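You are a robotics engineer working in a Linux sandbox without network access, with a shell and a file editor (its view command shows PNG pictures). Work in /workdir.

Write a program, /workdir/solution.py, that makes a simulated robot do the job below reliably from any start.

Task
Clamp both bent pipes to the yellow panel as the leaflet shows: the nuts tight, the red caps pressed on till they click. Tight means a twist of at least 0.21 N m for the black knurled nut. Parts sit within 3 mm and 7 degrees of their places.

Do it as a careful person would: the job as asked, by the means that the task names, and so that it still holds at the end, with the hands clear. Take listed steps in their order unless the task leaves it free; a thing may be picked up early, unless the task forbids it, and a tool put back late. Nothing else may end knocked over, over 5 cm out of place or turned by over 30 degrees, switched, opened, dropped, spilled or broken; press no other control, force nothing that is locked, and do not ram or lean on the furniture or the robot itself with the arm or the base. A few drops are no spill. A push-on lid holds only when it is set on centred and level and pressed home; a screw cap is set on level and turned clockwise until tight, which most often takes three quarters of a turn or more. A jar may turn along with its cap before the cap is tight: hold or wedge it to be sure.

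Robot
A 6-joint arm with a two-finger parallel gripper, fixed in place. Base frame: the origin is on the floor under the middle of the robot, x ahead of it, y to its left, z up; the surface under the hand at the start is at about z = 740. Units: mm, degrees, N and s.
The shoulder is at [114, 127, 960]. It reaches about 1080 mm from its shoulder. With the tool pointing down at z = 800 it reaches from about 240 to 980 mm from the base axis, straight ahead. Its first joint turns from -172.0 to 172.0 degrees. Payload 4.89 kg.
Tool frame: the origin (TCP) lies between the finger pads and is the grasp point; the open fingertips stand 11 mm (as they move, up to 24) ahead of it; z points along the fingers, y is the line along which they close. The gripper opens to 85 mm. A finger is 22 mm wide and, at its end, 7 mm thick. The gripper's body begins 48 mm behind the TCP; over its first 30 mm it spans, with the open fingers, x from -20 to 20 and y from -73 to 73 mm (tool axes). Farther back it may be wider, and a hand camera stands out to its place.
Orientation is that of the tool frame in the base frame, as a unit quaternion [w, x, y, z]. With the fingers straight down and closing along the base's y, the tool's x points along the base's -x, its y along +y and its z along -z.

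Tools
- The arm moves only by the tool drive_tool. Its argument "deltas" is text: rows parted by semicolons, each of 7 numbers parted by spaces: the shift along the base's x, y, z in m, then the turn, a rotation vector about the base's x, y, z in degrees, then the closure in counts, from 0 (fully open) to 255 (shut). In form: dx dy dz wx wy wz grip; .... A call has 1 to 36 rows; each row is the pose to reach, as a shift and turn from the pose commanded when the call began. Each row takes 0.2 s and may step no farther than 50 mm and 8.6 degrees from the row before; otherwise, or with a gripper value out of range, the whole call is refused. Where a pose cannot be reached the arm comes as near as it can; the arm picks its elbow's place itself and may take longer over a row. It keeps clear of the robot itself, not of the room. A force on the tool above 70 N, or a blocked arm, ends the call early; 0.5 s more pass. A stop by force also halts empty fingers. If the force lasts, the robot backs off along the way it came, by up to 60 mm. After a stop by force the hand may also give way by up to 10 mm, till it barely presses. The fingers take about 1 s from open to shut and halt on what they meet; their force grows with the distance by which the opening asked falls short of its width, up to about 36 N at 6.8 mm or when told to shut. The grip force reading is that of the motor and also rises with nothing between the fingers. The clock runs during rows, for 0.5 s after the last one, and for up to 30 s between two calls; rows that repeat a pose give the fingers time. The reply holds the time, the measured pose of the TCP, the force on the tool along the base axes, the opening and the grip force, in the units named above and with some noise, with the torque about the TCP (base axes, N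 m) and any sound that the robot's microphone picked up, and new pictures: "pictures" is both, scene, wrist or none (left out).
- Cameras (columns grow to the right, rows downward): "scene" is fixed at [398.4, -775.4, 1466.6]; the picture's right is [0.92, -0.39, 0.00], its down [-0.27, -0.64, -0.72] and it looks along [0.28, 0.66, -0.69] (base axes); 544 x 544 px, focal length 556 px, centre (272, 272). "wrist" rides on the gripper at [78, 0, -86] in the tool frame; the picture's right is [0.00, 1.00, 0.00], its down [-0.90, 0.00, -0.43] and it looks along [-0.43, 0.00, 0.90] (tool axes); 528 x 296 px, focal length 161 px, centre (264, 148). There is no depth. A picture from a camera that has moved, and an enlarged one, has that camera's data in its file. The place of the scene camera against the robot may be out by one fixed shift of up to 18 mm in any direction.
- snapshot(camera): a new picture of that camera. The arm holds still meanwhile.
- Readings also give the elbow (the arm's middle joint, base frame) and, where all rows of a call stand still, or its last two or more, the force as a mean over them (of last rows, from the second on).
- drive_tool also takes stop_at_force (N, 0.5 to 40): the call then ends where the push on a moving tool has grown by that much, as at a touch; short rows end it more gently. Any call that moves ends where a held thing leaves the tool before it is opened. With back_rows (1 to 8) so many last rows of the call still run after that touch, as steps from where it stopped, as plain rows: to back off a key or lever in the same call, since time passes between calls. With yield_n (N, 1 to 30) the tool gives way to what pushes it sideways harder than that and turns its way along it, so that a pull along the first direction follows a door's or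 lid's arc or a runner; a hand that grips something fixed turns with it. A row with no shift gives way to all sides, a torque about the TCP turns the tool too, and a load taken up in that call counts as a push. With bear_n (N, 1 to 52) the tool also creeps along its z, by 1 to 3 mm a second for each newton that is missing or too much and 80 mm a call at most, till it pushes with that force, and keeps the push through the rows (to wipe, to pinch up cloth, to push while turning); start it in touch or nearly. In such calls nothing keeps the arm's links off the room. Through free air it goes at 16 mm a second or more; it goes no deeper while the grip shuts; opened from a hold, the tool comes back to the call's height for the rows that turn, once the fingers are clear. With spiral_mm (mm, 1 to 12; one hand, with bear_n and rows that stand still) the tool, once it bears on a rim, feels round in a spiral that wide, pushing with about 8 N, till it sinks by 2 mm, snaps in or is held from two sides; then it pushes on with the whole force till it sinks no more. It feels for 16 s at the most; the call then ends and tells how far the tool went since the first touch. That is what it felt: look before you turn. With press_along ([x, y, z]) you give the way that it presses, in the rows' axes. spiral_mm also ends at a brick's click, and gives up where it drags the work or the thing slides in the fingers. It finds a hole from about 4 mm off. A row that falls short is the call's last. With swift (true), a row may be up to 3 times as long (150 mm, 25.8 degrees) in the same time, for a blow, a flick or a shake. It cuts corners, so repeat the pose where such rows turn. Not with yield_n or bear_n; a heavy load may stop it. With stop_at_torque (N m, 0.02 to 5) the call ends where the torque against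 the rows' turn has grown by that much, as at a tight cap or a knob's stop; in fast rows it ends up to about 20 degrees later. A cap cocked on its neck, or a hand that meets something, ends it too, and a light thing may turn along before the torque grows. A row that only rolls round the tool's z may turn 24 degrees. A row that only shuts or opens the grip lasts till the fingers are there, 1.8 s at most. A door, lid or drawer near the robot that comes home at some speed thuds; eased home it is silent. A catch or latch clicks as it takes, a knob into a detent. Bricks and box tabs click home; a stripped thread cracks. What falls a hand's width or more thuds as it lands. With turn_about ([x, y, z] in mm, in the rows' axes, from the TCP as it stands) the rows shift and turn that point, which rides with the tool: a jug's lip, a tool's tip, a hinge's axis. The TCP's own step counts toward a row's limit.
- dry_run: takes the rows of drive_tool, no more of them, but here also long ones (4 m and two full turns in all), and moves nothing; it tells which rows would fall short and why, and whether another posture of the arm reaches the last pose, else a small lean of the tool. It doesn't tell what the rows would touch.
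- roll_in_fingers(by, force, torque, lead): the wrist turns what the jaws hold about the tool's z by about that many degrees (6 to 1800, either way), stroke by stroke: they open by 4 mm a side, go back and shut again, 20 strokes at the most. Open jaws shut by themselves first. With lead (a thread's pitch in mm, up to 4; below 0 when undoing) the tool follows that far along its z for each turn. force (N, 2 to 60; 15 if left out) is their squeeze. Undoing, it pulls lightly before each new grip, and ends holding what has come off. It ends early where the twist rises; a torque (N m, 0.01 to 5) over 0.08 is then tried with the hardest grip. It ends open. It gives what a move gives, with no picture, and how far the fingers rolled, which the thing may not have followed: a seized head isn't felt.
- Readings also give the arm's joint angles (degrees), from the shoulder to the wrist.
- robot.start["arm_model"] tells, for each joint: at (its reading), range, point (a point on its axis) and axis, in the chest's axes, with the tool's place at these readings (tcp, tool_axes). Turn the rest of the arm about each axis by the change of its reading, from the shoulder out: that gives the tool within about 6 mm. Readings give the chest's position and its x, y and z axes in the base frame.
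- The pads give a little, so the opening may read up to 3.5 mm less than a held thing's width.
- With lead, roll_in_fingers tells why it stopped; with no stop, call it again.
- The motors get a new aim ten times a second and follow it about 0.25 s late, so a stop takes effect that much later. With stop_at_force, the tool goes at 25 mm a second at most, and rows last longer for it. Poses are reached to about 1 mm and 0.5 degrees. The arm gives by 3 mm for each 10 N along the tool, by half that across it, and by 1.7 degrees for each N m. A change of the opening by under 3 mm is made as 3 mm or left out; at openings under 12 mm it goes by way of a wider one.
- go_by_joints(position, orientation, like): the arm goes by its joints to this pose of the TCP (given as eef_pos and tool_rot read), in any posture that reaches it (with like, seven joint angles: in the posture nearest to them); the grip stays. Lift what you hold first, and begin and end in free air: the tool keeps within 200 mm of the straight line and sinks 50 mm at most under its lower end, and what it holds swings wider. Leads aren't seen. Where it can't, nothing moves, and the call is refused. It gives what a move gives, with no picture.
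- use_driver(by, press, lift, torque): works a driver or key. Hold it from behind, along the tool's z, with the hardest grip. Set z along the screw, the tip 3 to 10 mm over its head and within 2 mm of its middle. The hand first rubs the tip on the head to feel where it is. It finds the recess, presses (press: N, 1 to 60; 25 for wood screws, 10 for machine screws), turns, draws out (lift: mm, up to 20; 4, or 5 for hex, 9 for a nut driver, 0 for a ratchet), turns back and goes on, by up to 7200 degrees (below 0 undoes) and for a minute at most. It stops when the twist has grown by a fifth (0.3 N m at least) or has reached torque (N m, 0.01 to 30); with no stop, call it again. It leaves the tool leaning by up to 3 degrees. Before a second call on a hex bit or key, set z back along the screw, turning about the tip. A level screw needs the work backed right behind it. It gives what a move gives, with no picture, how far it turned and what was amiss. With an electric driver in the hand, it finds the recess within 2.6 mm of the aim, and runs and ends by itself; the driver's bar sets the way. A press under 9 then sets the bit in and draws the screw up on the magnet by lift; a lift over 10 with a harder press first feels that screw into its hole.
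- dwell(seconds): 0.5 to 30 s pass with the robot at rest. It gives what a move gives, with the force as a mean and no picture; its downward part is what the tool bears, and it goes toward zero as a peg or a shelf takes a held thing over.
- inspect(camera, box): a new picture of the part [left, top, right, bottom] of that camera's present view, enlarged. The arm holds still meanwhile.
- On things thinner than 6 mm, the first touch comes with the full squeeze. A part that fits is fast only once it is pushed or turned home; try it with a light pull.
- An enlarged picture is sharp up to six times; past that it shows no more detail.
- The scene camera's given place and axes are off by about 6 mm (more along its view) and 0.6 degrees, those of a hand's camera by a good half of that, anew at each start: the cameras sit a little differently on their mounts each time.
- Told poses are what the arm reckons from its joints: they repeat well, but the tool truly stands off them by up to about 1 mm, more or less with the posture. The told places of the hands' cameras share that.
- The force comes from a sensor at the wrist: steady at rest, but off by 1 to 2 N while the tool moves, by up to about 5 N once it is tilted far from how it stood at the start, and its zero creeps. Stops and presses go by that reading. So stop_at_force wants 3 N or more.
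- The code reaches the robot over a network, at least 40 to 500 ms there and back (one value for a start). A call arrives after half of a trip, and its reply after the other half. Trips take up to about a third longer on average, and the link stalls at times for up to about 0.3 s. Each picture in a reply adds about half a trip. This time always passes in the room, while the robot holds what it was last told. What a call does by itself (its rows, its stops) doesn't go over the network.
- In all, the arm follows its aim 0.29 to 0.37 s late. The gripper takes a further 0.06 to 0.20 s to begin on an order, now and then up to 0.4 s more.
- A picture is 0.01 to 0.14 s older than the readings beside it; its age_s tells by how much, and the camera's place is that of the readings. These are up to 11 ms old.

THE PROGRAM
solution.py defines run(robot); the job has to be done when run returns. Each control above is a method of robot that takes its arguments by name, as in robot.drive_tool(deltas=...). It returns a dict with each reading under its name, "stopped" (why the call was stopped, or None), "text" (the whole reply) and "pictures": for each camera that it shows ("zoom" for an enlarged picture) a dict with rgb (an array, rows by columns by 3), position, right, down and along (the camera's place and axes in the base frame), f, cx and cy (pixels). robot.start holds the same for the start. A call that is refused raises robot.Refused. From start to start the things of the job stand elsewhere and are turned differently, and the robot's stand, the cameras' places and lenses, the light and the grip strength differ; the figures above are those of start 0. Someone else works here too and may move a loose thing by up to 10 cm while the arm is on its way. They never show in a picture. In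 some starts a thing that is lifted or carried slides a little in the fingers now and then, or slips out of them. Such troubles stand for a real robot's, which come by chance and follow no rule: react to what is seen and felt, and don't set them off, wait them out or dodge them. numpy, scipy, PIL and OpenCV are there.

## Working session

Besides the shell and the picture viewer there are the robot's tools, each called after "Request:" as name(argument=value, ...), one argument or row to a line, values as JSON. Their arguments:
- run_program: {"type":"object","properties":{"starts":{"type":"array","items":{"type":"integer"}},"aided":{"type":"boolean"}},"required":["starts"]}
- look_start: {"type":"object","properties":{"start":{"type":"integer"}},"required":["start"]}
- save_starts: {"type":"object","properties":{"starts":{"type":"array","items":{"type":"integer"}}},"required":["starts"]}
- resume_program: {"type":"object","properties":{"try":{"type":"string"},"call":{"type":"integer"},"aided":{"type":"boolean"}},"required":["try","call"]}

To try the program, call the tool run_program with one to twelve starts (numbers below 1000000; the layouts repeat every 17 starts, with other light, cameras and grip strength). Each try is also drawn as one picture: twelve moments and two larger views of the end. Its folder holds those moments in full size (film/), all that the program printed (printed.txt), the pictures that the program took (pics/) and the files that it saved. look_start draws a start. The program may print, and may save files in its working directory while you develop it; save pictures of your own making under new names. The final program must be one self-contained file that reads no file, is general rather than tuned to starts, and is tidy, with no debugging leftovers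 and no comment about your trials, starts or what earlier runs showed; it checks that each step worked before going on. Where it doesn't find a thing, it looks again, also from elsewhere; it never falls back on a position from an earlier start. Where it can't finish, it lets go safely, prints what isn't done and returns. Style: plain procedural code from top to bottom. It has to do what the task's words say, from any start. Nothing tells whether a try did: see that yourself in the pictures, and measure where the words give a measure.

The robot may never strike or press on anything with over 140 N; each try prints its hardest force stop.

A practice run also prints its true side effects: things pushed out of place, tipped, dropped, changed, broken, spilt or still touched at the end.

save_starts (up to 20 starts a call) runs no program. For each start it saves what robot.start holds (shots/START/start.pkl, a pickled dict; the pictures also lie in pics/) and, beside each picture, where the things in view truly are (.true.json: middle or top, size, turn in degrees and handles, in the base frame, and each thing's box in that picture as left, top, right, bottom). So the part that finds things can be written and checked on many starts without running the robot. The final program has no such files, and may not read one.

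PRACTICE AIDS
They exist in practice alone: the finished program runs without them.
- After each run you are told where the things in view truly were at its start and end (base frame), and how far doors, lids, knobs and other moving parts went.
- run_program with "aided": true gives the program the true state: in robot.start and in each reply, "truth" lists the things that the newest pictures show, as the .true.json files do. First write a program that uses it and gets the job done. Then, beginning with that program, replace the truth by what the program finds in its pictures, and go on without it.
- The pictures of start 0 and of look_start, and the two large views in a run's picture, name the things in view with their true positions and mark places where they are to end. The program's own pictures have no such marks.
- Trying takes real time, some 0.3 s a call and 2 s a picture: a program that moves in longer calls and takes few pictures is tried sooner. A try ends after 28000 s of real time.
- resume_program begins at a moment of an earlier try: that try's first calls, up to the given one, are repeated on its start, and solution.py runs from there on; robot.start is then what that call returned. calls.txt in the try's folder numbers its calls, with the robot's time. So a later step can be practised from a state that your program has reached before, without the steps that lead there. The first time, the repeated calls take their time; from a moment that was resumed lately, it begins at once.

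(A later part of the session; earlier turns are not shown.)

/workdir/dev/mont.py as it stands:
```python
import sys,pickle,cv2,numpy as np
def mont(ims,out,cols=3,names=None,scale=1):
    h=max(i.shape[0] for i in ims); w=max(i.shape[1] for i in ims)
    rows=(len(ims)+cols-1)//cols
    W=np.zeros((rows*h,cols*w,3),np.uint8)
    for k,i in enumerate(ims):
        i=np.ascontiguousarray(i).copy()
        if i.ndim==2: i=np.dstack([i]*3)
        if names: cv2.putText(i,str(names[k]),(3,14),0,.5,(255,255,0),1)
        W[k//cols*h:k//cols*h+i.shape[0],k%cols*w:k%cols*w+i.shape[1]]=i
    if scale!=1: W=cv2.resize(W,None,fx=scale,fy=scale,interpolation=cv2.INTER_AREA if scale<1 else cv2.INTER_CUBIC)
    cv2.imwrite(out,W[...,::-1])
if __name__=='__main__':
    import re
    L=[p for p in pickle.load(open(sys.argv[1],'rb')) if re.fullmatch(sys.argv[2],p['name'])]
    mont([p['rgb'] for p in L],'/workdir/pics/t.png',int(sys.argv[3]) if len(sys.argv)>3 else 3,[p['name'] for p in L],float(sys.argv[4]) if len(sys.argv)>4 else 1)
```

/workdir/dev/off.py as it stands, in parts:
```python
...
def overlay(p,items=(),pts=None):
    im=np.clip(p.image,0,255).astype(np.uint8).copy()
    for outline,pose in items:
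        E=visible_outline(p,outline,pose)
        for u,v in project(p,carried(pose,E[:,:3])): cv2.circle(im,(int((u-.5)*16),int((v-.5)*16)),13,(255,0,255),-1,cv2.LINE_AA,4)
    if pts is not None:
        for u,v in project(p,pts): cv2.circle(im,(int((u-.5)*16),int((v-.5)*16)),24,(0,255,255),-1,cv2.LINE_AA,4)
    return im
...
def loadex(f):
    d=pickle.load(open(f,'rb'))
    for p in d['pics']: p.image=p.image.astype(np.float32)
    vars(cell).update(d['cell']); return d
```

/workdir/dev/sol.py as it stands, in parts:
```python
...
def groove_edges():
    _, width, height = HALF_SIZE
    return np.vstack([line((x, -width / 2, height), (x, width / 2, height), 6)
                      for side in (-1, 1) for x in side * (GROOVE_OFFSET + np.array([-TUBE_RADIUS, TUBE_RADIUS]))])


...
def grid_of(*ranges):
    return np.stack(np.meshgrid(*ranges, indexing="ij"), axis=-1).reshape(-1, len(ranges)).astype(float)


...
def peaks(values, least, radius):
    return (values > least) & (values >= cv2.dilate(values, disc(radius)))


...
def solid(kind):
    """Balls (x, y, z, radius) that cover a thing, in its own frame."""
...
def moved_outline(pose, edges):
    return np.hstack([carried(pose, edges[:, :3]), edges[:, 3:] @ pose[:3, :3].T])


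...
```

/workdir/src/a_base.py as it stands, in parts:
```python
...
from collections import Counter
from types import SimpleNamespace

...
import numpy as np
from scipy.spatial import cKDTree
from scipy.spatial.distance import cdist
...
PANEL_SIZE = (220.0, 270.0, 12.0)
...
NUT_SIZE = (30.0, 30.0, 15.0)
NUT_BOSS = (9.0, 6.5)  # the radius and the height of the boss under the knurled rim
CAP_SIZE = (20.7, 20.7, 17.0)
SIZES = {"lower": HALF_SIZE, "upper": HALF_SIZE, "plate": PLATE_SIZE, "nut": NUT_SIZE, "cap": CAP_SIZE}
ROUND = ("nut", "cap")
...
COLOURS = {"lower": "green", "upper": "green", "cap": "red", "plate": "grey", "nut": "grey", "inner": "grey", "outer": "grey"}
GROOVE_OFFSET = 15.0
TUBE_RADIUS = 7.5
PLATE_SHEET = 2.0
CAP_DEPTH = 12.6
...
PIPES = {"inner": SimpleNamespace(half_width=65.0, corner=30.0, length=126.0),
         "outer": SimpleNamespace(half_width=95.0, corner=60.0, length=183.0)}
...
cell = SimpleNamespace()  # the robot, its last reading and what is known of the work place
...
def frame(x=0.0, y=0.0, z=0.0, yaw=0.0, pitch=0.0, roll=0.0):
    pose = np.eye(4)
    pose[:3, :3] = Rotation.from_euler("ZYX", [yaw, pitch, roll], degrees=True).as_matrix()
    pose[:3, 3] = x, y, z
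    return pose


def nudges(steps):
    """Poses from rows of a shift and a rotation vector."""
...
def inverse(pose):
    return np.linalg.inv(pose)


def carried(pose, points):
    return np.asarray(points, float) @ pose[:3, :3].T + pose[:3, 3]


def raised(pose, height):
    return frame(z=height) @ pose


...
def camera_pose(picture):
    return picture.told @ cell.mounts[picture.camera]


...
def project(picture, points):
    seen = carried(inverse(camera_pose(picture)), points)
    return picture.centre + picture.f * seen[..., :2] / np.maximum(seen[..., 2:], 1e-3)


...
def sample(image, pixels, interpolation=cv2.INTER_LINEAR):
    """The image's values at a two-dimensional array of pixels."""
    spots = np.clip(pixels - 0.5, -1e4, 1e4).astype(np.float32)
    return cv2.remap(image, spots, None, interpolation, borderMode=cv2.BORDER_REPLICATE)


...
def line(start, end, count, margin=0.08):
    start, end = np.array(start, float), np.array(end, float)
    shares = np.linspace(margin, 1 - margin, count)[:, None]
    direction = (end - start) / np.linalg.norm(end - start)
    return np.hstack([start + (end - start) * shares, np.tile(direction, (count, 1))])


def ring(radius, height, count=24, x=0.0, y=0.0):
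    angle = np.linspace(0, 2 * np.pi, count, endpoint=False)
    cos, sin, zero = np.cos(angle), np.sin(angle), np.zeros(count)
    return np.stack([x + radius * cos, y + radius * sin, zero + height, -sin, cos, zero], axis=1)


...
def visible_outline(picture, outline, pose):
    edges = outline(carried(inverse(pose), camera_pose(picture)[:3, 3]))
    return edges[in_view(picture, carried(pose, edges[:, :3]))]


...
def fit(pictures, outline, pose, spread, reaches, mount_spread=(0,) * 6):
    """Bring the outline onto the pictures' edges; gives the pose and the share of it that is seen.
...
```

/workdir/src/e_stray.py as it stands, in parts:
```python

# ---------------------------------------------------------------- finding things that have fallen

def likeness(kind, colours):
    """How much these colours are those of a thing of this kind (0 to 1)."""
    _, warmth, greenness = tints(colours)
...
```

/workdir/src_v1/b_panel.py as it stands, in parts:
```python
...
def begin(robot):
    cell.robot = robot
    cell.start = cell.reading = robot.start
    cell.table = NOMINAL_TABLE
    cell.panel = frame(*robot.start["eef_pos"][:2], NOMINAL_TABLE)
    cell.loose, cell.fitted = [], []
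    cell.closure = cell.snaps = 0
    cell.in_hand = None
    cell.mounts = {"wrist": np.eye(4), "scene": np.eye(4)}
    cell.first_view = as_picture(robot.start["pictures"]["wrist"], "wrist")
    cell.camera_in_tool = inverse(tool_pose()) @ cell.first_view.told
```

View /workdir/pics/t2.png

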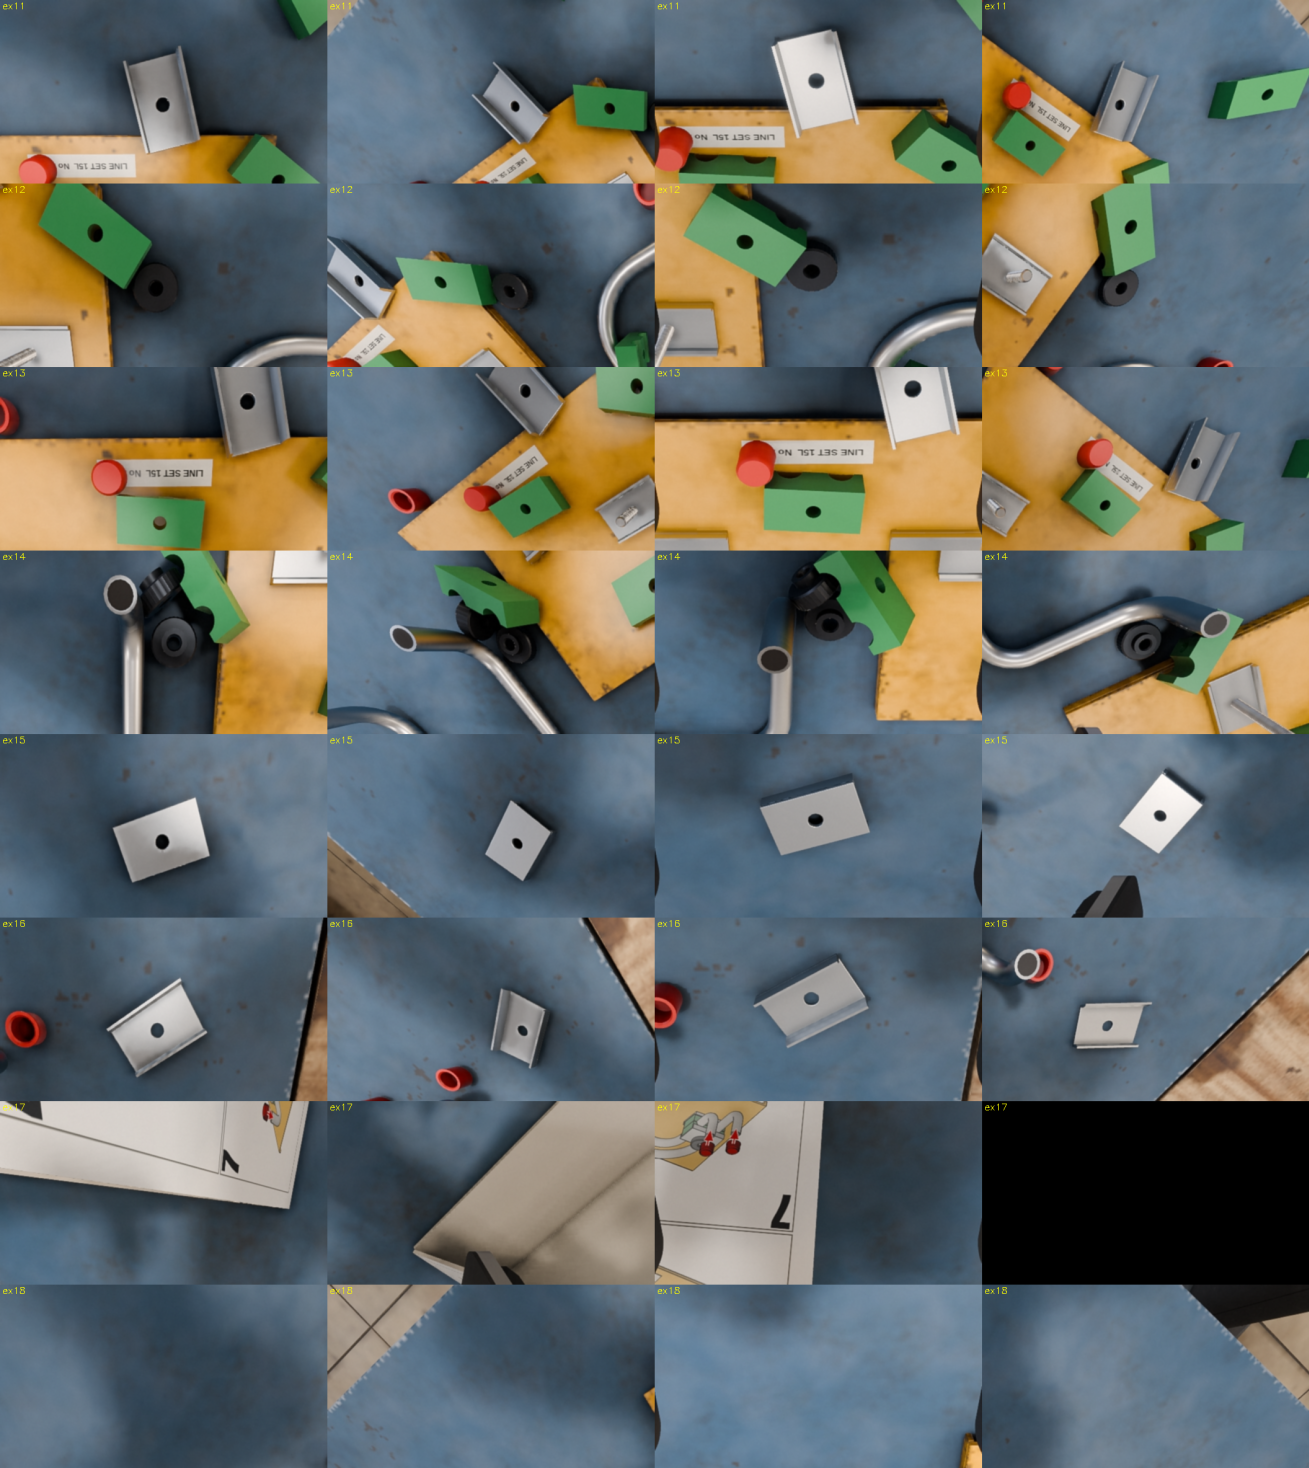

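View /workdir/pics/t.png

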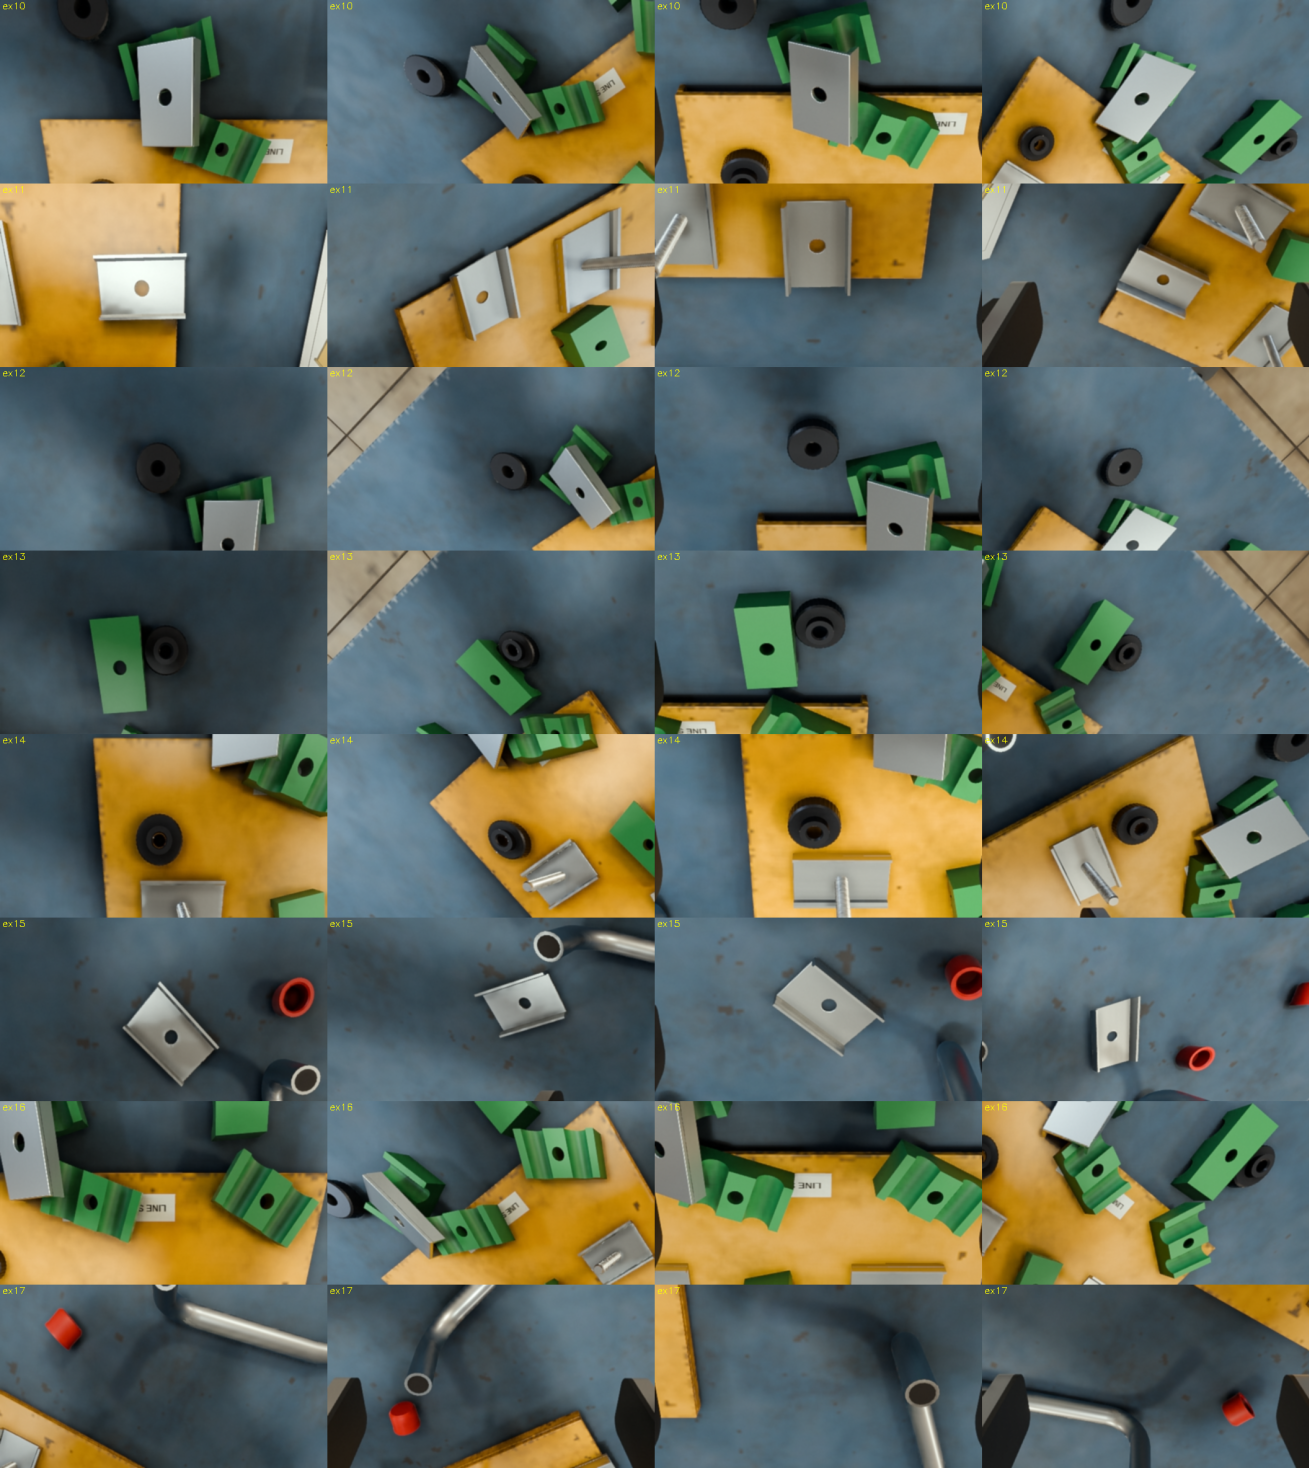

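```bash
cd /workdir && python3 - <<'E'
p='src/a_base.py'; s=open(p).read()
s=s.replace('from types import','from functools import cache\nfrom types import').replace('from scipy.spatial import cKDTree','from scipy.ndimage import gaussian_filter\nfrom scipy.spatial import cKDTree')
s=s.replace('NUT_BOSS = (9.0, 6.5)','NUT_BOSS = (8.0, 6.5)').replace('GROOVE_OFFSET = 15.0','HOLE_RADIUS = 4.4\nGROOVE_OFFSET = 15.0')
s=s.replace('''def raised(pose''','''def turned(poses, vectors):
    """The vectors turned by each of the poses, as an array of poses by vectors."""
    return vectors @ poses[:, :3, :3].transpose(0, 2, 1)


def carried_by_all(poses, points):
    return turned(poses, points) + poses[:, None, :3, 3]


def raised(pose''')
open(p,'w').write(s)
p='src/e_stray.py'; s=open(p).read()
s=s.replace('''

# ---------------------------------------------------------------- finding things that have fallen
''','''

# ---------------------------------------------------------------- small parts, however they lie

def depth_in(kind, points):
    """How deep these points of its own frame lie inside a part; below zero they are outside."""
    length, width, height = SIZES[kind]
    x, y, z = np.abs(points[..., 0]), np.abs(points[..., 1]), points[..., 2]
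    radius = np.hypot(x, y)
    sides = np.minimum(length / 2 - x, width / 2 - y)
    if kind == "cap":
        bevel = (length / 2 - radius + height - z - 1.8) / np.sqrt(2)
        limits = [length / 2 - radius, bevel, np.maximum(radius - TUBE_RADIUS, z - CAP_DEPTH)]
    elif kind == "nut":
        limits = [length / 2 - radius, radius - HOLE_RADIUS, np.maximum(NUT_BOSS[0] - radius, z - NUT_BOSS[1])]
    elif kind == "plate":
        limits = [sides, radius - HOLE_RADIUS, np.maximum(y - width / 2, z - height) + PLATE_SHEET]
    else:
        limits = [sides, radius - HOLE_RADIUS, np.hypot(x - GROOVE_OFFSET, z - height * (kind == "lower")) - TUBE_RADIUS]
    return np.min(limits + [z, height - z], axis=0)


def box_edges(length, width, height):
    corners = grid_of((-length / 2, length / 2), (-width / 2, width / 2), (0, height))
    return [line(a, b, int(max(b - a) / 4) + 1) for a in corners for b in corners if np.sum(a != b) == 1 and sum(b - a) > 0]


@cache
def edges_of(kind):
    """A part's sharp edges, and lines along its round sides; of these only the contour shows."""
    length, width, height = SIZES[kind]
    rings, sides = [(HOLE_RADIUS, 0), (HOLE_RADIUS, height)], []
    if kind == "cap":
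        rings, sides = [(8.75, height), (length / 2, 15), (length / 2, 0), (TUBE_RADIUS, 0)], [(length / 2, 0, 15)]
    elif kind == "nut":
        rings += [(14.9, 14.7), (14.9, NUT_BOSS[1] + 0.2), (NUT_BOSS[0], 0)]
        sides = [(length / 2, NUT_BOSS[1], height), (NUT_BOSS[0], 0, NUT_BOSS[1])]
    sharp = [ring(radius, z, max(16, int(2 * radius))) for radius, z in rings]
    if kind == "plate":
        sharp += box_edges(length, width, height) + box_edges(length, width - 2 * PLATE_SHEET, height - PLATE_SHEET)
        sharp += [ring(HOLE_RADIUS, height - PLATE_SHEET, 16)]
    elif kind == "lower":
        sharp += box_edges(length, width, height) + [groove_edges()]
        sharp += [moved_outline(frame(x, y, height, roll=90), ring(TUBE_RADIUS, 0, 16))
                  for x in (-GROOVE_OFFSET, GROOVE_OFFSET) for y in (-width / 2, width / 2)]
    sharp = np.vstack(sharp)
    sharp = sharp[depth_in(kind, sharp[:, :3]) > -0.3]
    smooth = [line((x, y, low), (x, y, high), 2, 0.25) for radius, low, high in sides for x, y in ring(radius, 0)[:, :2]]
    edges = np.vstack([sharp] + smooth)
    return edges, np.arange(len(edges)) >= len(sharp)


def shows(kind, way):
    """Which of a part's edges show when it is seen from this direction of its own frame."""
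    edges, smooth = edges_of(kind)
    ray = np.arange(1.0, 45.0)[:, None] * way / np.linalg.norm(way)
    free = lambda steps: (depth_in(kind, edges[:, None, :3] + steps) < 0.25).all(1)
    return free(ray) & (free(-ray) | ~smooth)


def free_outline(kind):
    return lambda eye: edges_of(kind)[0][shows(kind, eye - (0, 0, SIZES[kind][2] / 2))]


@cache
def sight_table(kind):
    """Directions all round a part, and the edges that show from each."""
    index = np.arange(400)
    rise_, turn = 1 - (2 * index + 1) / len(index), index * np.pi * (3 - np.sqrt(5))
    ways = np.c_[np.sqrt(1 - rise_ ** 2)[:, None] * np.c_[np.cos(turn), np.sin(turn)], rise_]
    return ways, np.array([shows(kind, way) for way in ways])


@cache
def body_of(kind):
    """Points spread through a part's material."""
    points = (np.random.default_rng(0).random((3000, 3)) - (0.5, 0.5, 0)) * SIZES[kind]
    return points[depth_in(kind, points) > 0.5][:80]


def resting_ways(kind):
    """The turns with which a part lies still on a flat top: as fitted, on a side or end, upside down."""
    return [frame(), frame(roll=90), frame(roll=180)] + ([] if kind in ROUND else [frame(pitch=90)])


# ---------------------------------------------------------------- finding things that have fallen
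''')
s+='''

def taken_up(points):
    """Which points lie inside the table, the panel or a known thing."""
    on_panel = carried(inverse(cell.panel), points)
    inside = np.all(np.abs(on_panel[:, :2]) < np.array(PANEL_SIZE[:2]) / 2, axis=1) & (on_panel[:, 2] < 0)
    for thing in cell.loose + cell.fitted:
        own = carried(inverse(thing.pose), points)
        if thing.kind in PIPES:
            axis = solid(thing.kind)
            inside |= cKDTree(axis[axis[:, 3] > 0, :3]).query(own, distance_upper_bound=TUBE_RADIUS)[0] < TUBE_RADIUS
        elif np.abs(own).max(1).min() < 30:
            inside |= depth_in(thing.kind, own) > -0.5
    return inside | (points[:, 2] < cell.table)


def room_for(kind, pictures, spot):
    """A grid of 2 mm round a spot that tells where this kind's colour shows in all the pictures and nothing else is."""
    axes = [np.arange(-66, 67, 2.0)] * 2 + [np.arange(-12, 115, 2.0)]
    points = grid_of(*axes) + (spot[0], spot[1], cell.table)
    planes = points.reshape(len(axes[0]), -1, 3)
    like = np.mean([sample(likeness(kind, picture.image), project(picture, planes)) for picture in pictures], axis=0)
    values = np.where(taken_up(points), -1.0, like.ravel() ** 2)
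    return SimpleNamespace(points=points, values=values.reshape([len(axis) for axis in axes]))


def grain_of(picture, spot, blur):
    """For each pixel, how clearly edges run there and which way (as a doubled angle), smoothed by so many mm."""
    pixel_size = carried(inverse(camera_pose(picture)), spot)[2] / picture.f
    down, across = np.gradient(np.log(picture.image + 10), pixel_size, axis=(0, 1))
    energy = (across ** 2 + down ** 2).sum(2, keepdims=True)
    field = np.dstack([(down ** 2 - across ** 2).sum(2), -2 * (across * down).sum(2)]) / (energy + 0.1 ** 2)
    return cv2.GaussianBlur(field.astype(np.float32), (0, 0), blur / pixel_size) * np.hypot(1, blur)


def match(kind, poses, room, grains):
    """How well a part at each pose fills the room of its colour, and its edges lie on those of the pictures."""
    cells = np.round((carried_by_all(poses, body_of(kind)) - room.points[0]) / 2).astype(int)
    score = room.smooth[tuple(np.moveaxis(np.clip(cells, 0, np.array(room.values.shape) - 1), -1, 0))].mean(1)
    edges, (ways, showing) = edges_of(kind)[0].astype(np.float32), sight_table(kind)
    for picture, grain in grains:
        seen = (inverse(camera_pose(picture)) @ poses).astype(np.float32)
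        points, along = carried_by_all(seen, edges[:, :3]), turned(seen, edges[:, 3:])
        flat = points[..., :2] / points[..., 2:]
        right, down = np.moveaxis(along[..., :2] - flat * along[..., 2:], -1, 0)
        length = np.hypot(right, down) + 1e-6
        field = sample(grain, picture.centre + picture.f * flat)
        agreement = (field[..., 0] * (right ** 2 - down ** 2) + field[..., 1] * 2 * right * down) / length - 0.2 * length
        to_eye = -np.einsum("pij,pi->pj", seen[:, :3, :3], seen[:, :3, 3])
        score = score + (agreement * showing[(to_eye @ ways.T).argmax(1)]).mean(1) * 3 / len(grains)
    return score


def climb(kind, poses, room, grains, stride, rounds):
    """Better the poses by random steps of about this length; gives them with their scores, the best first."""
    middle = frame(z=SIZES[kind][2] / 2)
    scores = match(kind, poses, room, grains)
    scale = stride * np.array([1, 1, 1, 3, 3, 3]) * ([1, 1, 1, 2, 2, 0] if kind in ROUND else 1)
    for _ in range(rounds):
        steps = cell.chance.normal(size=(len(poses), 6)) * scale * (cell.chance.random((len(poses), 6)) < 0.5)
        tried = poses @ middle @ nudges(steps) @ inverse(middle)
        new = match(kind, tried, room, grains)
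        poses, scores = np.where((new > scores)[:, None, None], tried, poses), np.maximum(new, scores)
    order = np.argsort(-scores)
    return poses[order], scores[order]


def free_pose(kind, pictures, spot):
    """The pose of a part that lies in any way near this spot, and how sure that is."""
    room = room_for(kind, pictures, spot)
    room.smooth = gaussian_filter(room.values, 0.7)
    near = np.hypot(*(room.points - spot)[:, :2].T) < 40
    weights = gaussian_filter(np.maximum(room.values, 0), 3).ravel() ** 4 * near + 1e-12
    count, middle = 3000, frame(z=SIZES[kind][2] / 2)
    yaws = nudges(cell.chance.random((count, 1)) * (0, 0, 0, 0, 0, 360))
    poses = yaws @ cell.chance.choice(resting_ways(kind), count)
    poses[::2, :3, :3] = Rotation.from_quat(cell.chance.normal(size=(count // 2, 4))).as_matrix()
    poses[:, :3, 3] = cell.chance.choice(room.points, count, p=weights / weights.sum())
    poses, scores = climb(kind, poses @ inverse(middle), room, [], 2.5, 12)
    twin = middle @ frame(roll=180) @ inverse(middle)
    for blur, keep, rounds in ((3.0, 400, 25), (1.5, 100, 40), (0.8, 25, 70), (0.4, 8, 70)):
        grains = [(picture, grain_of(picture, spot, blur)) for picture in pictures]
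        poses, scores = climb(kind, np.vstack([poses[:keep], poses[:keep] @ twin]), room, grains, 0.6 * blur, rounds)
    pose, support = fit(pictures, free_outline(kind), poses[0], (1, 1, 1, 2, 2, 0 if kind in ROUND else 2), (1.2, 0.8, 0.6))
    return pose, support, scores[0], match(kind, pose[None], room, [])[0]
'''
open(p,'w').write(s)
p='src/b_panel.py'; s=open(p).read()
s=s.replace("    cell.in_hand = None\n","    cell.in_hand = None\n    cell.chance = np.random.default_rng(0)\n")
open(p,'w').write(s)
E
python3 dev/build.py; cd dev; cat > u5.py <<'E'
from off import *
import time
cell.chance=np.random.default_rng(int(os.environ.get('SEED',0))) if (os:=__import__('os')) else 0
fs=sorted(glob.glob(f'../runs/{sys.argv[1]}/ex*.pkl')); fs=[fs[int(i)-1] for i in sys.argv[2:]]
ims=[];N=[]
for f in fs:
    d=loadex(f); R=[]
    for kind in [k for k in d['kinds'] if k!='upper']:
        t=time.time(); r=free_pose(kind,d['pics'],d['spot']); R.append((r[2],kind,r[0]))
        print(f[-8:-4],kind,'support %.2f score %.2f region %.2f'%r[1:],'up',r[0][:3,2],'low %.1f'%(carried(r[0],solid(kind)[:,:3])[:,2].min()-cell.table),'%.1f s'%(time.time()-t),flush=True)
    _,kind,pose=max(R,key=lambda r:r[0])
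    V=[]
    for p in d['pics']:
        im=overlay(p,[(free_outline(kind),pose)]); u,v=project(p,carried(pose,(0,0,7))).astype(int); im=np.pad(im,((90,90),(110,110),(0,0)))
        u=np.clip(u,0,527); v=np.clip(v,0,295); V.append(im[v:v+180,u:u+220])
    ims+=V+[V[0]*0]*(4-len(V)); N+=[f[-8:-4]+kind]*4
mont(ims,'/workdir/pics/t.png',8,N,0.9)
E
python3 u5.py 046_start52 1 2 3 4 5 6 7 8 9 10 11 12 13 14 15 16 17 18
```

```text
ex01 lower support 0.72 score 2.00 region 0.96 up [-0.  0. -1.] low 11.7 2.8 s
ex02 lower support 0.75 score 1.91 region 0.90 up [ 0.01  0.06 -1.  ] low 11.5 2.4 s
ex03 lower support 0.81 score 1.90 region 0.93 up [ 0.6  -0.73 -0.32] low 0.1 2.2 s
ex04 lower support 0.78 score 2.09 region 0.98 up [ 0.  0. -1.] low 12.0 2.3 s
ex05 lower support 0.69 score 1.80 region 0.98 up [0.46 0.89 0.  ] low 0.4 2.4 s
ex06 lower support 0.85 score 2.09 region 0.99 up [ 0.01  0.01 -1.  ] low 0.2 2.4 s
ex07 cap support 0.59 score 1.55 region 0.76 up [-0.01  0.01  1.  ] low 12.2 1.8 s
ex08 cap support 0.48 score 1.87 region 0.93 up [ 0.01 -0.   -1.  ] low 0.2 1.7 s
ex09 cap support 0.52 score 1.88 region 0.94 up [ 0.03 -0.01  1.  ] low 2.6 1.6 s
ex10 cap support 0.51 score 1.68 region 0.79 up [-0.04  0.03 -1.  ] low -0.4 1.6 s
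ex11 plate support 0.49 score 2.24 region 0.79 up [ 0.23 -0.   -0.97] low 1.2 2.8 s
ex11 nut support 0.23 score 1.06 region 0.94 up [0.13 0.39 0.91] low -3.9 2.4 s
ex12 plate support 0.17 score 0.35 region 0.21 up [-0.19 -0.1  -0.98] low 7.1 2.7 s
ex12 nut support 0.54 score 1.38 region 0.87 up [-0.02 -0.01  1.  ] low -0.2 2.2 s
ex13 plate support 0.48 score 1.84 region 0.76 up [ 0.2   0.06 -0.98] low 3.3 2.7 s
ex13 nut support 0.22 score 1.01 region 0.91 up [ 0.23 -0.96  0.17] low 7.9 2.4 s
ex14 plate support 0.31 score 0.77 region 0.42 up [-0.05 -1.    0.03] low 16.0 2.5 s
ex14 nut support 0.59 score 1.42 region 0.84 up [ 0.02 -0.01 -1.  ] low 0.5 2.4 s
ex15 plate support 0.69 score 1.93 region 0.83 up [-0.  0.  1.] low 0.6 2.7 s
ex15 nut support 0.18 score 1.01 region 0.92 up [ 0.27 -0.82  0.5 ] low -1.7 2.3 s
ex16 plate support 0.61 score 2.16 region 0.86 up [-0.05 -0.03 -1.  ] low 0.4 2.5 s
ex16 nut support 0.31 score 1.07 region 0.95 up [ 0.47 -0.78  0.42] low -5.0 2.4 s
ex17 plate support 0.55 score 0.95 region 0.73 up [-0.1  -0.99  0.  ] low 66.8 2.1 s
ex17 nut support 0.43 score 1.06 region 0.90 up [0.06 1.   0.02] low 65.4 1.9 s
ex18 plate support 0.04 score -0.08 region 0.10 up [-0.91 -0.4   0.09] low 88.0 2.5 s
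ex18 nut support 0.27 score 0.13 region 0.15 up [ 0.83  0.01 -0.56] low 62.0 2.5 s
```

View /workdir/pics/t.png

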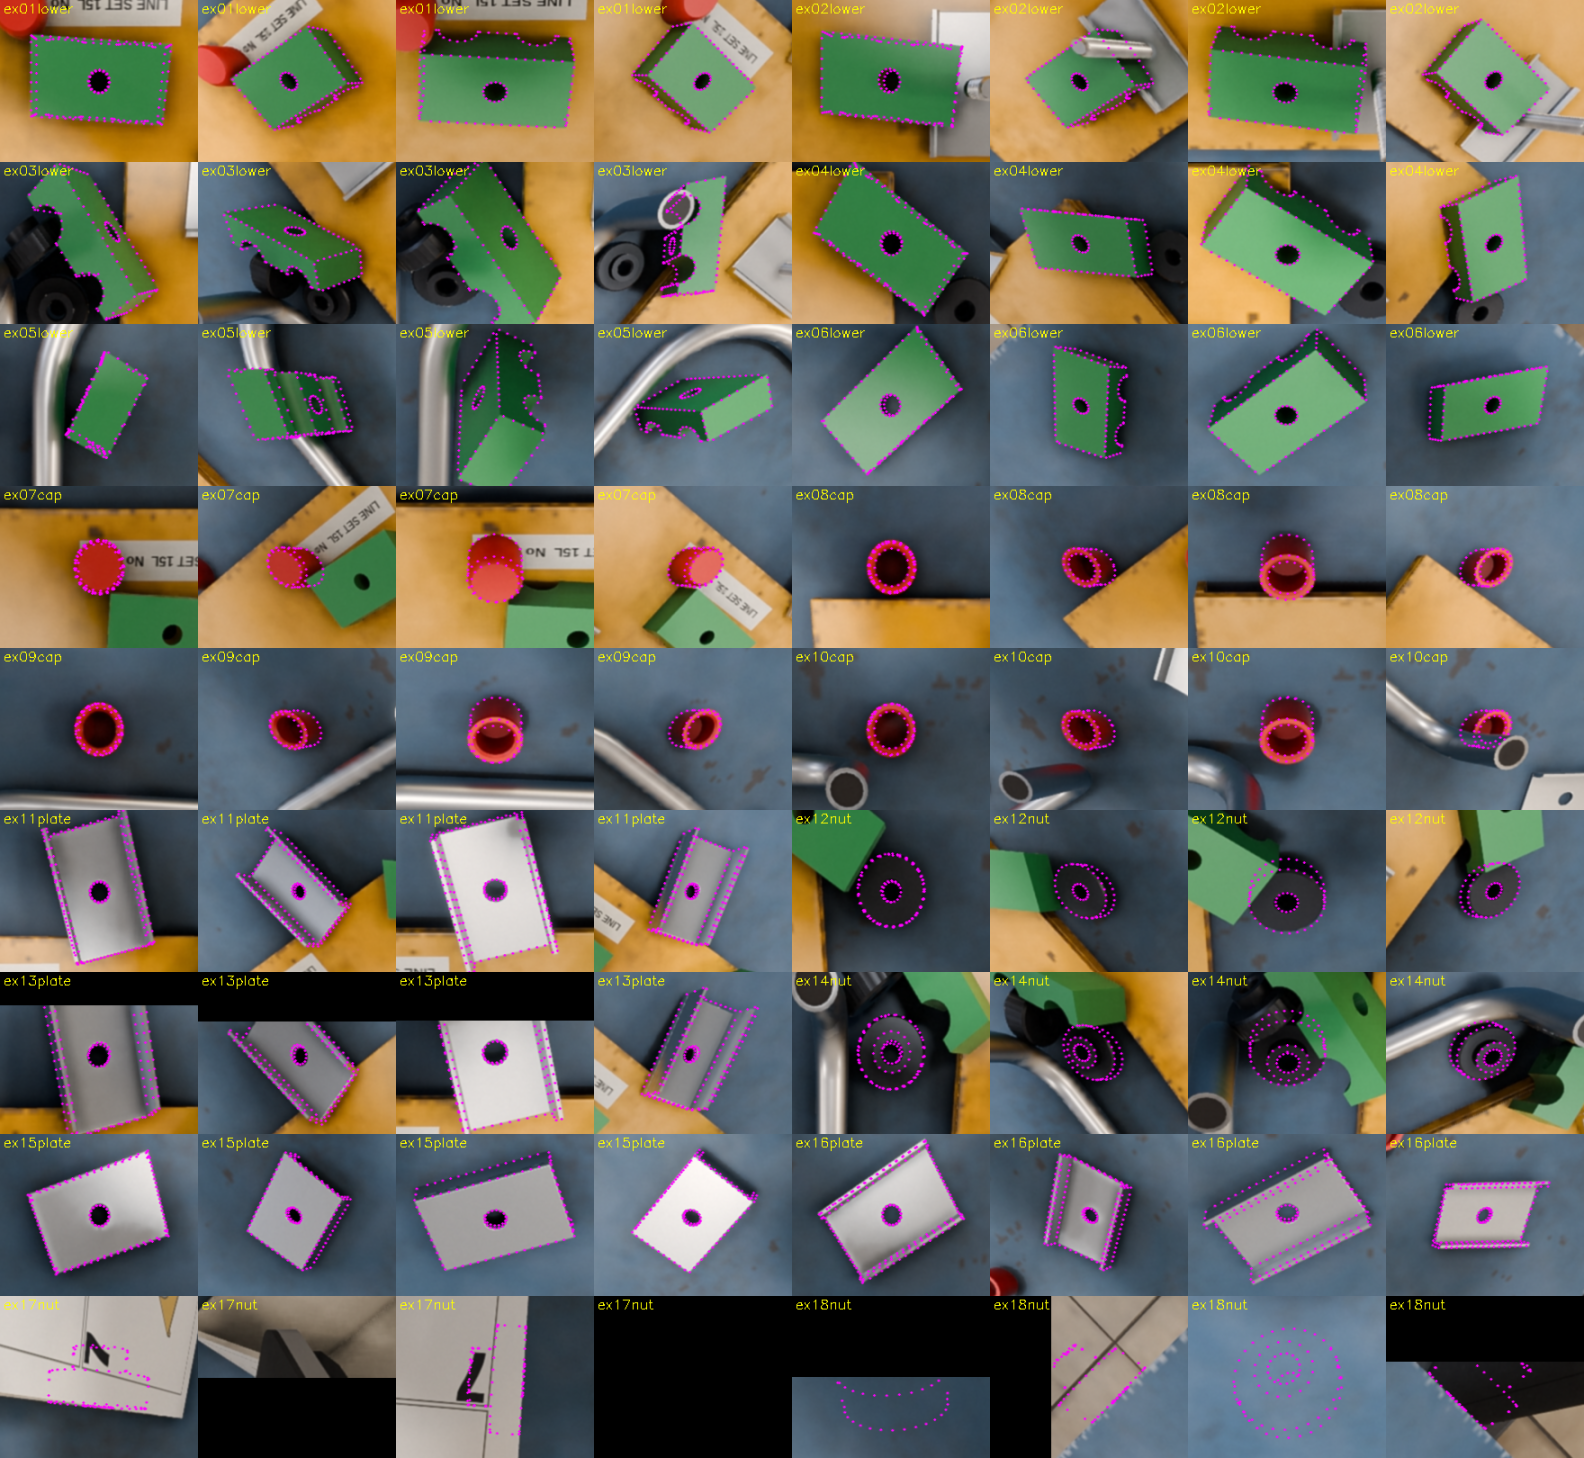

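```bash
cd /workdir/dev && cat > u6.py <<'E'
from off import *
cell.chance=np.random.default_rng(0)
ims=[]
for run,n,kind,h in [(52,8,'cap',35),(52,16,'plate',80),(53,11,'plate',80),(53,14,'nut',45)]:
    d=loadex(f'../runs/046_start{run}/ex{n:02d}.pkl'); pose=free_pose(kind,d['pics'],d['spot'])[0]
    for p in d['pics']:
        u,v=project(p,carried(pose,(0,0,7))); s=200/h
        M=np.array([[s,0,200-s*(u-.5)],[0,s,200-s*(v-.5)]]); im=cv2.warpAffine(np.clip((p.image/255)**.7*255,0,255).astype(np.uint8),M,(400,400),flags=cv2.INTER_CUBIC)
        for q in project(p,carried(pose,visible_outline(p,free_outline(kind),pose)[:,:3])): cv2.circle(im,tuple(int(x) for x in M@[*(q-.5),1]),1,(255,0,255),-1)
        ims.append(im)
mont(ims,'/workdir/pics/t.png',4)
E
python3 u6.py
```

```text
(no output)
```

View /workdir/pics/t.png

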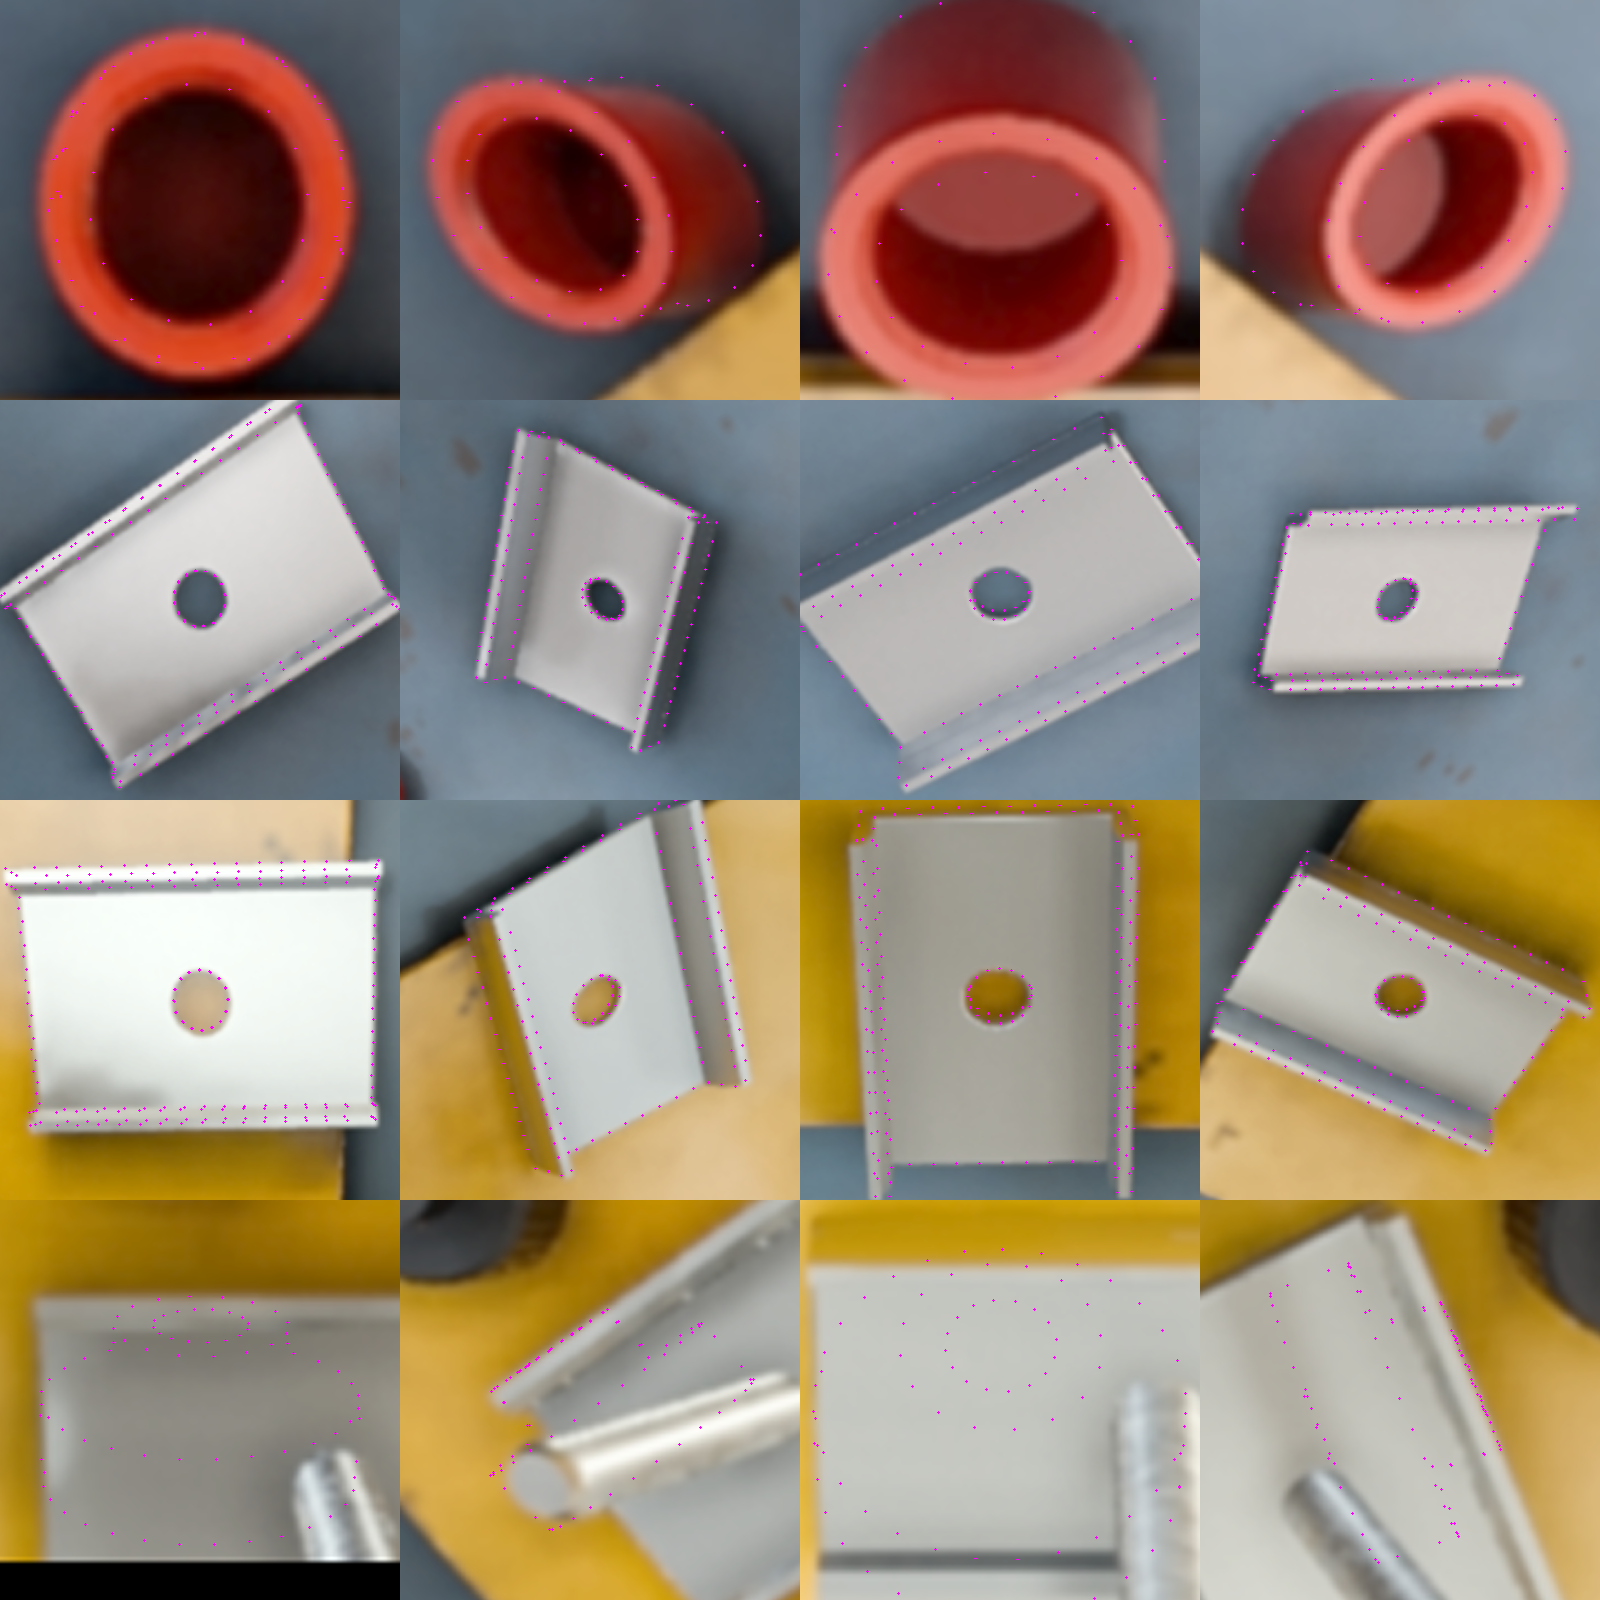

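```bash
cd /workdir/dev && cat > u7.py <<'E'
from off import *
cell.chance=np.random.default_rng(0)
ims=[]
for kind,L,flip in [('cap',[(52,8),(52,9),(52,10),(53,6),(53,7),(53,8),(53,9)],1),('nut',[(52,14),(53,13)],1),('nut',[(52,12),(53,12)],0)]:
    rs=np.arange(2,17,.125); zs=np.arange(-3,20,.125); A=np.zeros((len(zs),len(rs)))
    for run,n in L:
        d=loadex(f'../runs/046_start{run}/ex{n:02d}.pkl'); pose=free_pose(kind,d['pics'],d['spot'])[0]; H=SIZES[kind][2]
        print(run,n,pose[:3,2],pose[2,3]-cell.table)
        if (pose[2,2]<-.99)!=bool(flip): continue
        c=carried(pose,(0,0,0 if flip else H)); pose=frame(c[0],c[1],cell.table+H*flip,roll=180*flip)
        for p in d['pics'][1:]:
            g=grain_of(p,d['spot'],.15)
            for i,z in enumerate(zs):
                E=np.array([ring(r,z,40) for r in rs]); px=project(p,carried(pose,E[...,:3])); t=project(p,carried(pose,E[...,:3]+.1*E[...,3:]))-px; t/=np.linalg.norm(t,axis=-1,keepdims=True)
                f=sample(g,px); A[i]+=np.maximum(f[...,0]*(t[...,0]**2-t[...,1]**2)+f[...,1]*2*t[...,0]*t[...,1],0).mean(1)**2
    for i,j in zip(*np.nonzero(peaks(A.astype(np.float32),.15*A.max(),5))): print(kind,'r %.2f z %.2f  %.2f'%(rs[j],zs[i],A[i,j]/A.max()))
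    ims.append(cv2.resize(cv2.applyColorMap((A/A.max()*255).astype(np.uint8),cv2.COLORMAP_JET)[::-1,:,::-1],None,fx=3,fy=3))
mont(ims,'/workdir/pics/t.png',3)
E
python3 u7.py
```

```text
52 8 [-0.06  0.01 -1.  ] 17.80179412257462
52 9 [-0.02  0.04 -1.  ] 17.10434331910153
52 10 [-0.03 -0.04 -1.  ] 17.31599160726637
53 6 [ 0.22 -0.05  0.97] 3.3445355677384896
53 7 [ 0.03 -0.06  1.  ] 2.1209115174920044
53 8 [-0.01 -0.    1.  ] 0.422725215516607
53 9 [-0.51  0.77 -0.38] 15.932643688426424
cap r 9.50 z -2.62  0.83
cap r 8.62 z -1.00  0.81
cap r 10.62 z -0.62  0.98
cap r 7.62 z 0.75  1.00
cap r 8.75 z 2.75  0.75
cap r 4.25 z 6.25  0.35
cap r 14.12 z 6.88  0.29
cap r 5.75 z 8.12  0.38
cap r 13.00 z 8.75  0.35
cap r 10.00 z 15.38  0.51
cap r 8.62 z 18.12  0.28
cap r 7.00 z 19.88  0.29
52 14 [ 0.01 -0.02 -1.  ] 15.895641186420903
53 13 [ 0.    0.03 -1.  ] 15.74604892999298
nut r 6.25 z -3.00  0.35
nut r 9.00 z -2.75  0.42
nut r 4.88 z -0.88  0.97
nut r 8.00 z -0.62  0.83
nut r 10.75 z -0.62  0.39
nut r 4.00 z 0.38  1.00
nut r 9.00 z 1.75  0.52
nut r 6.75 z 2.50  0.50
nut r 16.50 z 2.62  0.17
nut r 6.12 z 3.50  0.54
nut r 10.75 z 3.88  0.23
nut r 13.88 z 4.12  0.69
nut r 7.50 z 5.62  0.51
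nut r 14.75 z 5.62  0.64
nut r 9.88 z 6.75  0.19
nut r 13.75 z 7.88  0.36
nut r 8.75 z 8.12  0.21
nut r 2.50 z 8.88  0.19
nut r 5.75 z 8.88  0.19
nut r 16.62 z 9.25  0.37
nut r 10.50 z 9.88  0.19
nut r 12.88 z 10.00  0.24
nut r 15.62 z 10.88  0.35
nut r 3.88 z 11.62  0.19
nut r 11.88 z 11.75  0.23
nut r 15.12 z 13.38  0.33
nut r 2.00 z 14.38  0.18
nut r 14.38 z 14.75  0.30
52 12 [-0.02 -0.01  1.  ] 0.01740620341945487
53 12 [-0.01  0.02  1.  ] -0.27301623885239223
nut r 15.00 z 0.38  0.29
nut r 13.62 z 2.88  0.26
nut r 10.38 z 6.25  0.22
nut r 15.25 z 7.38  0.26
nut r 16.88 z 10.62  0.28
nut r 14.88 z 14.50  0.69
nut r 4.62 z 15.62  1.00
nut r 13.88 z 15.88  0.60
```

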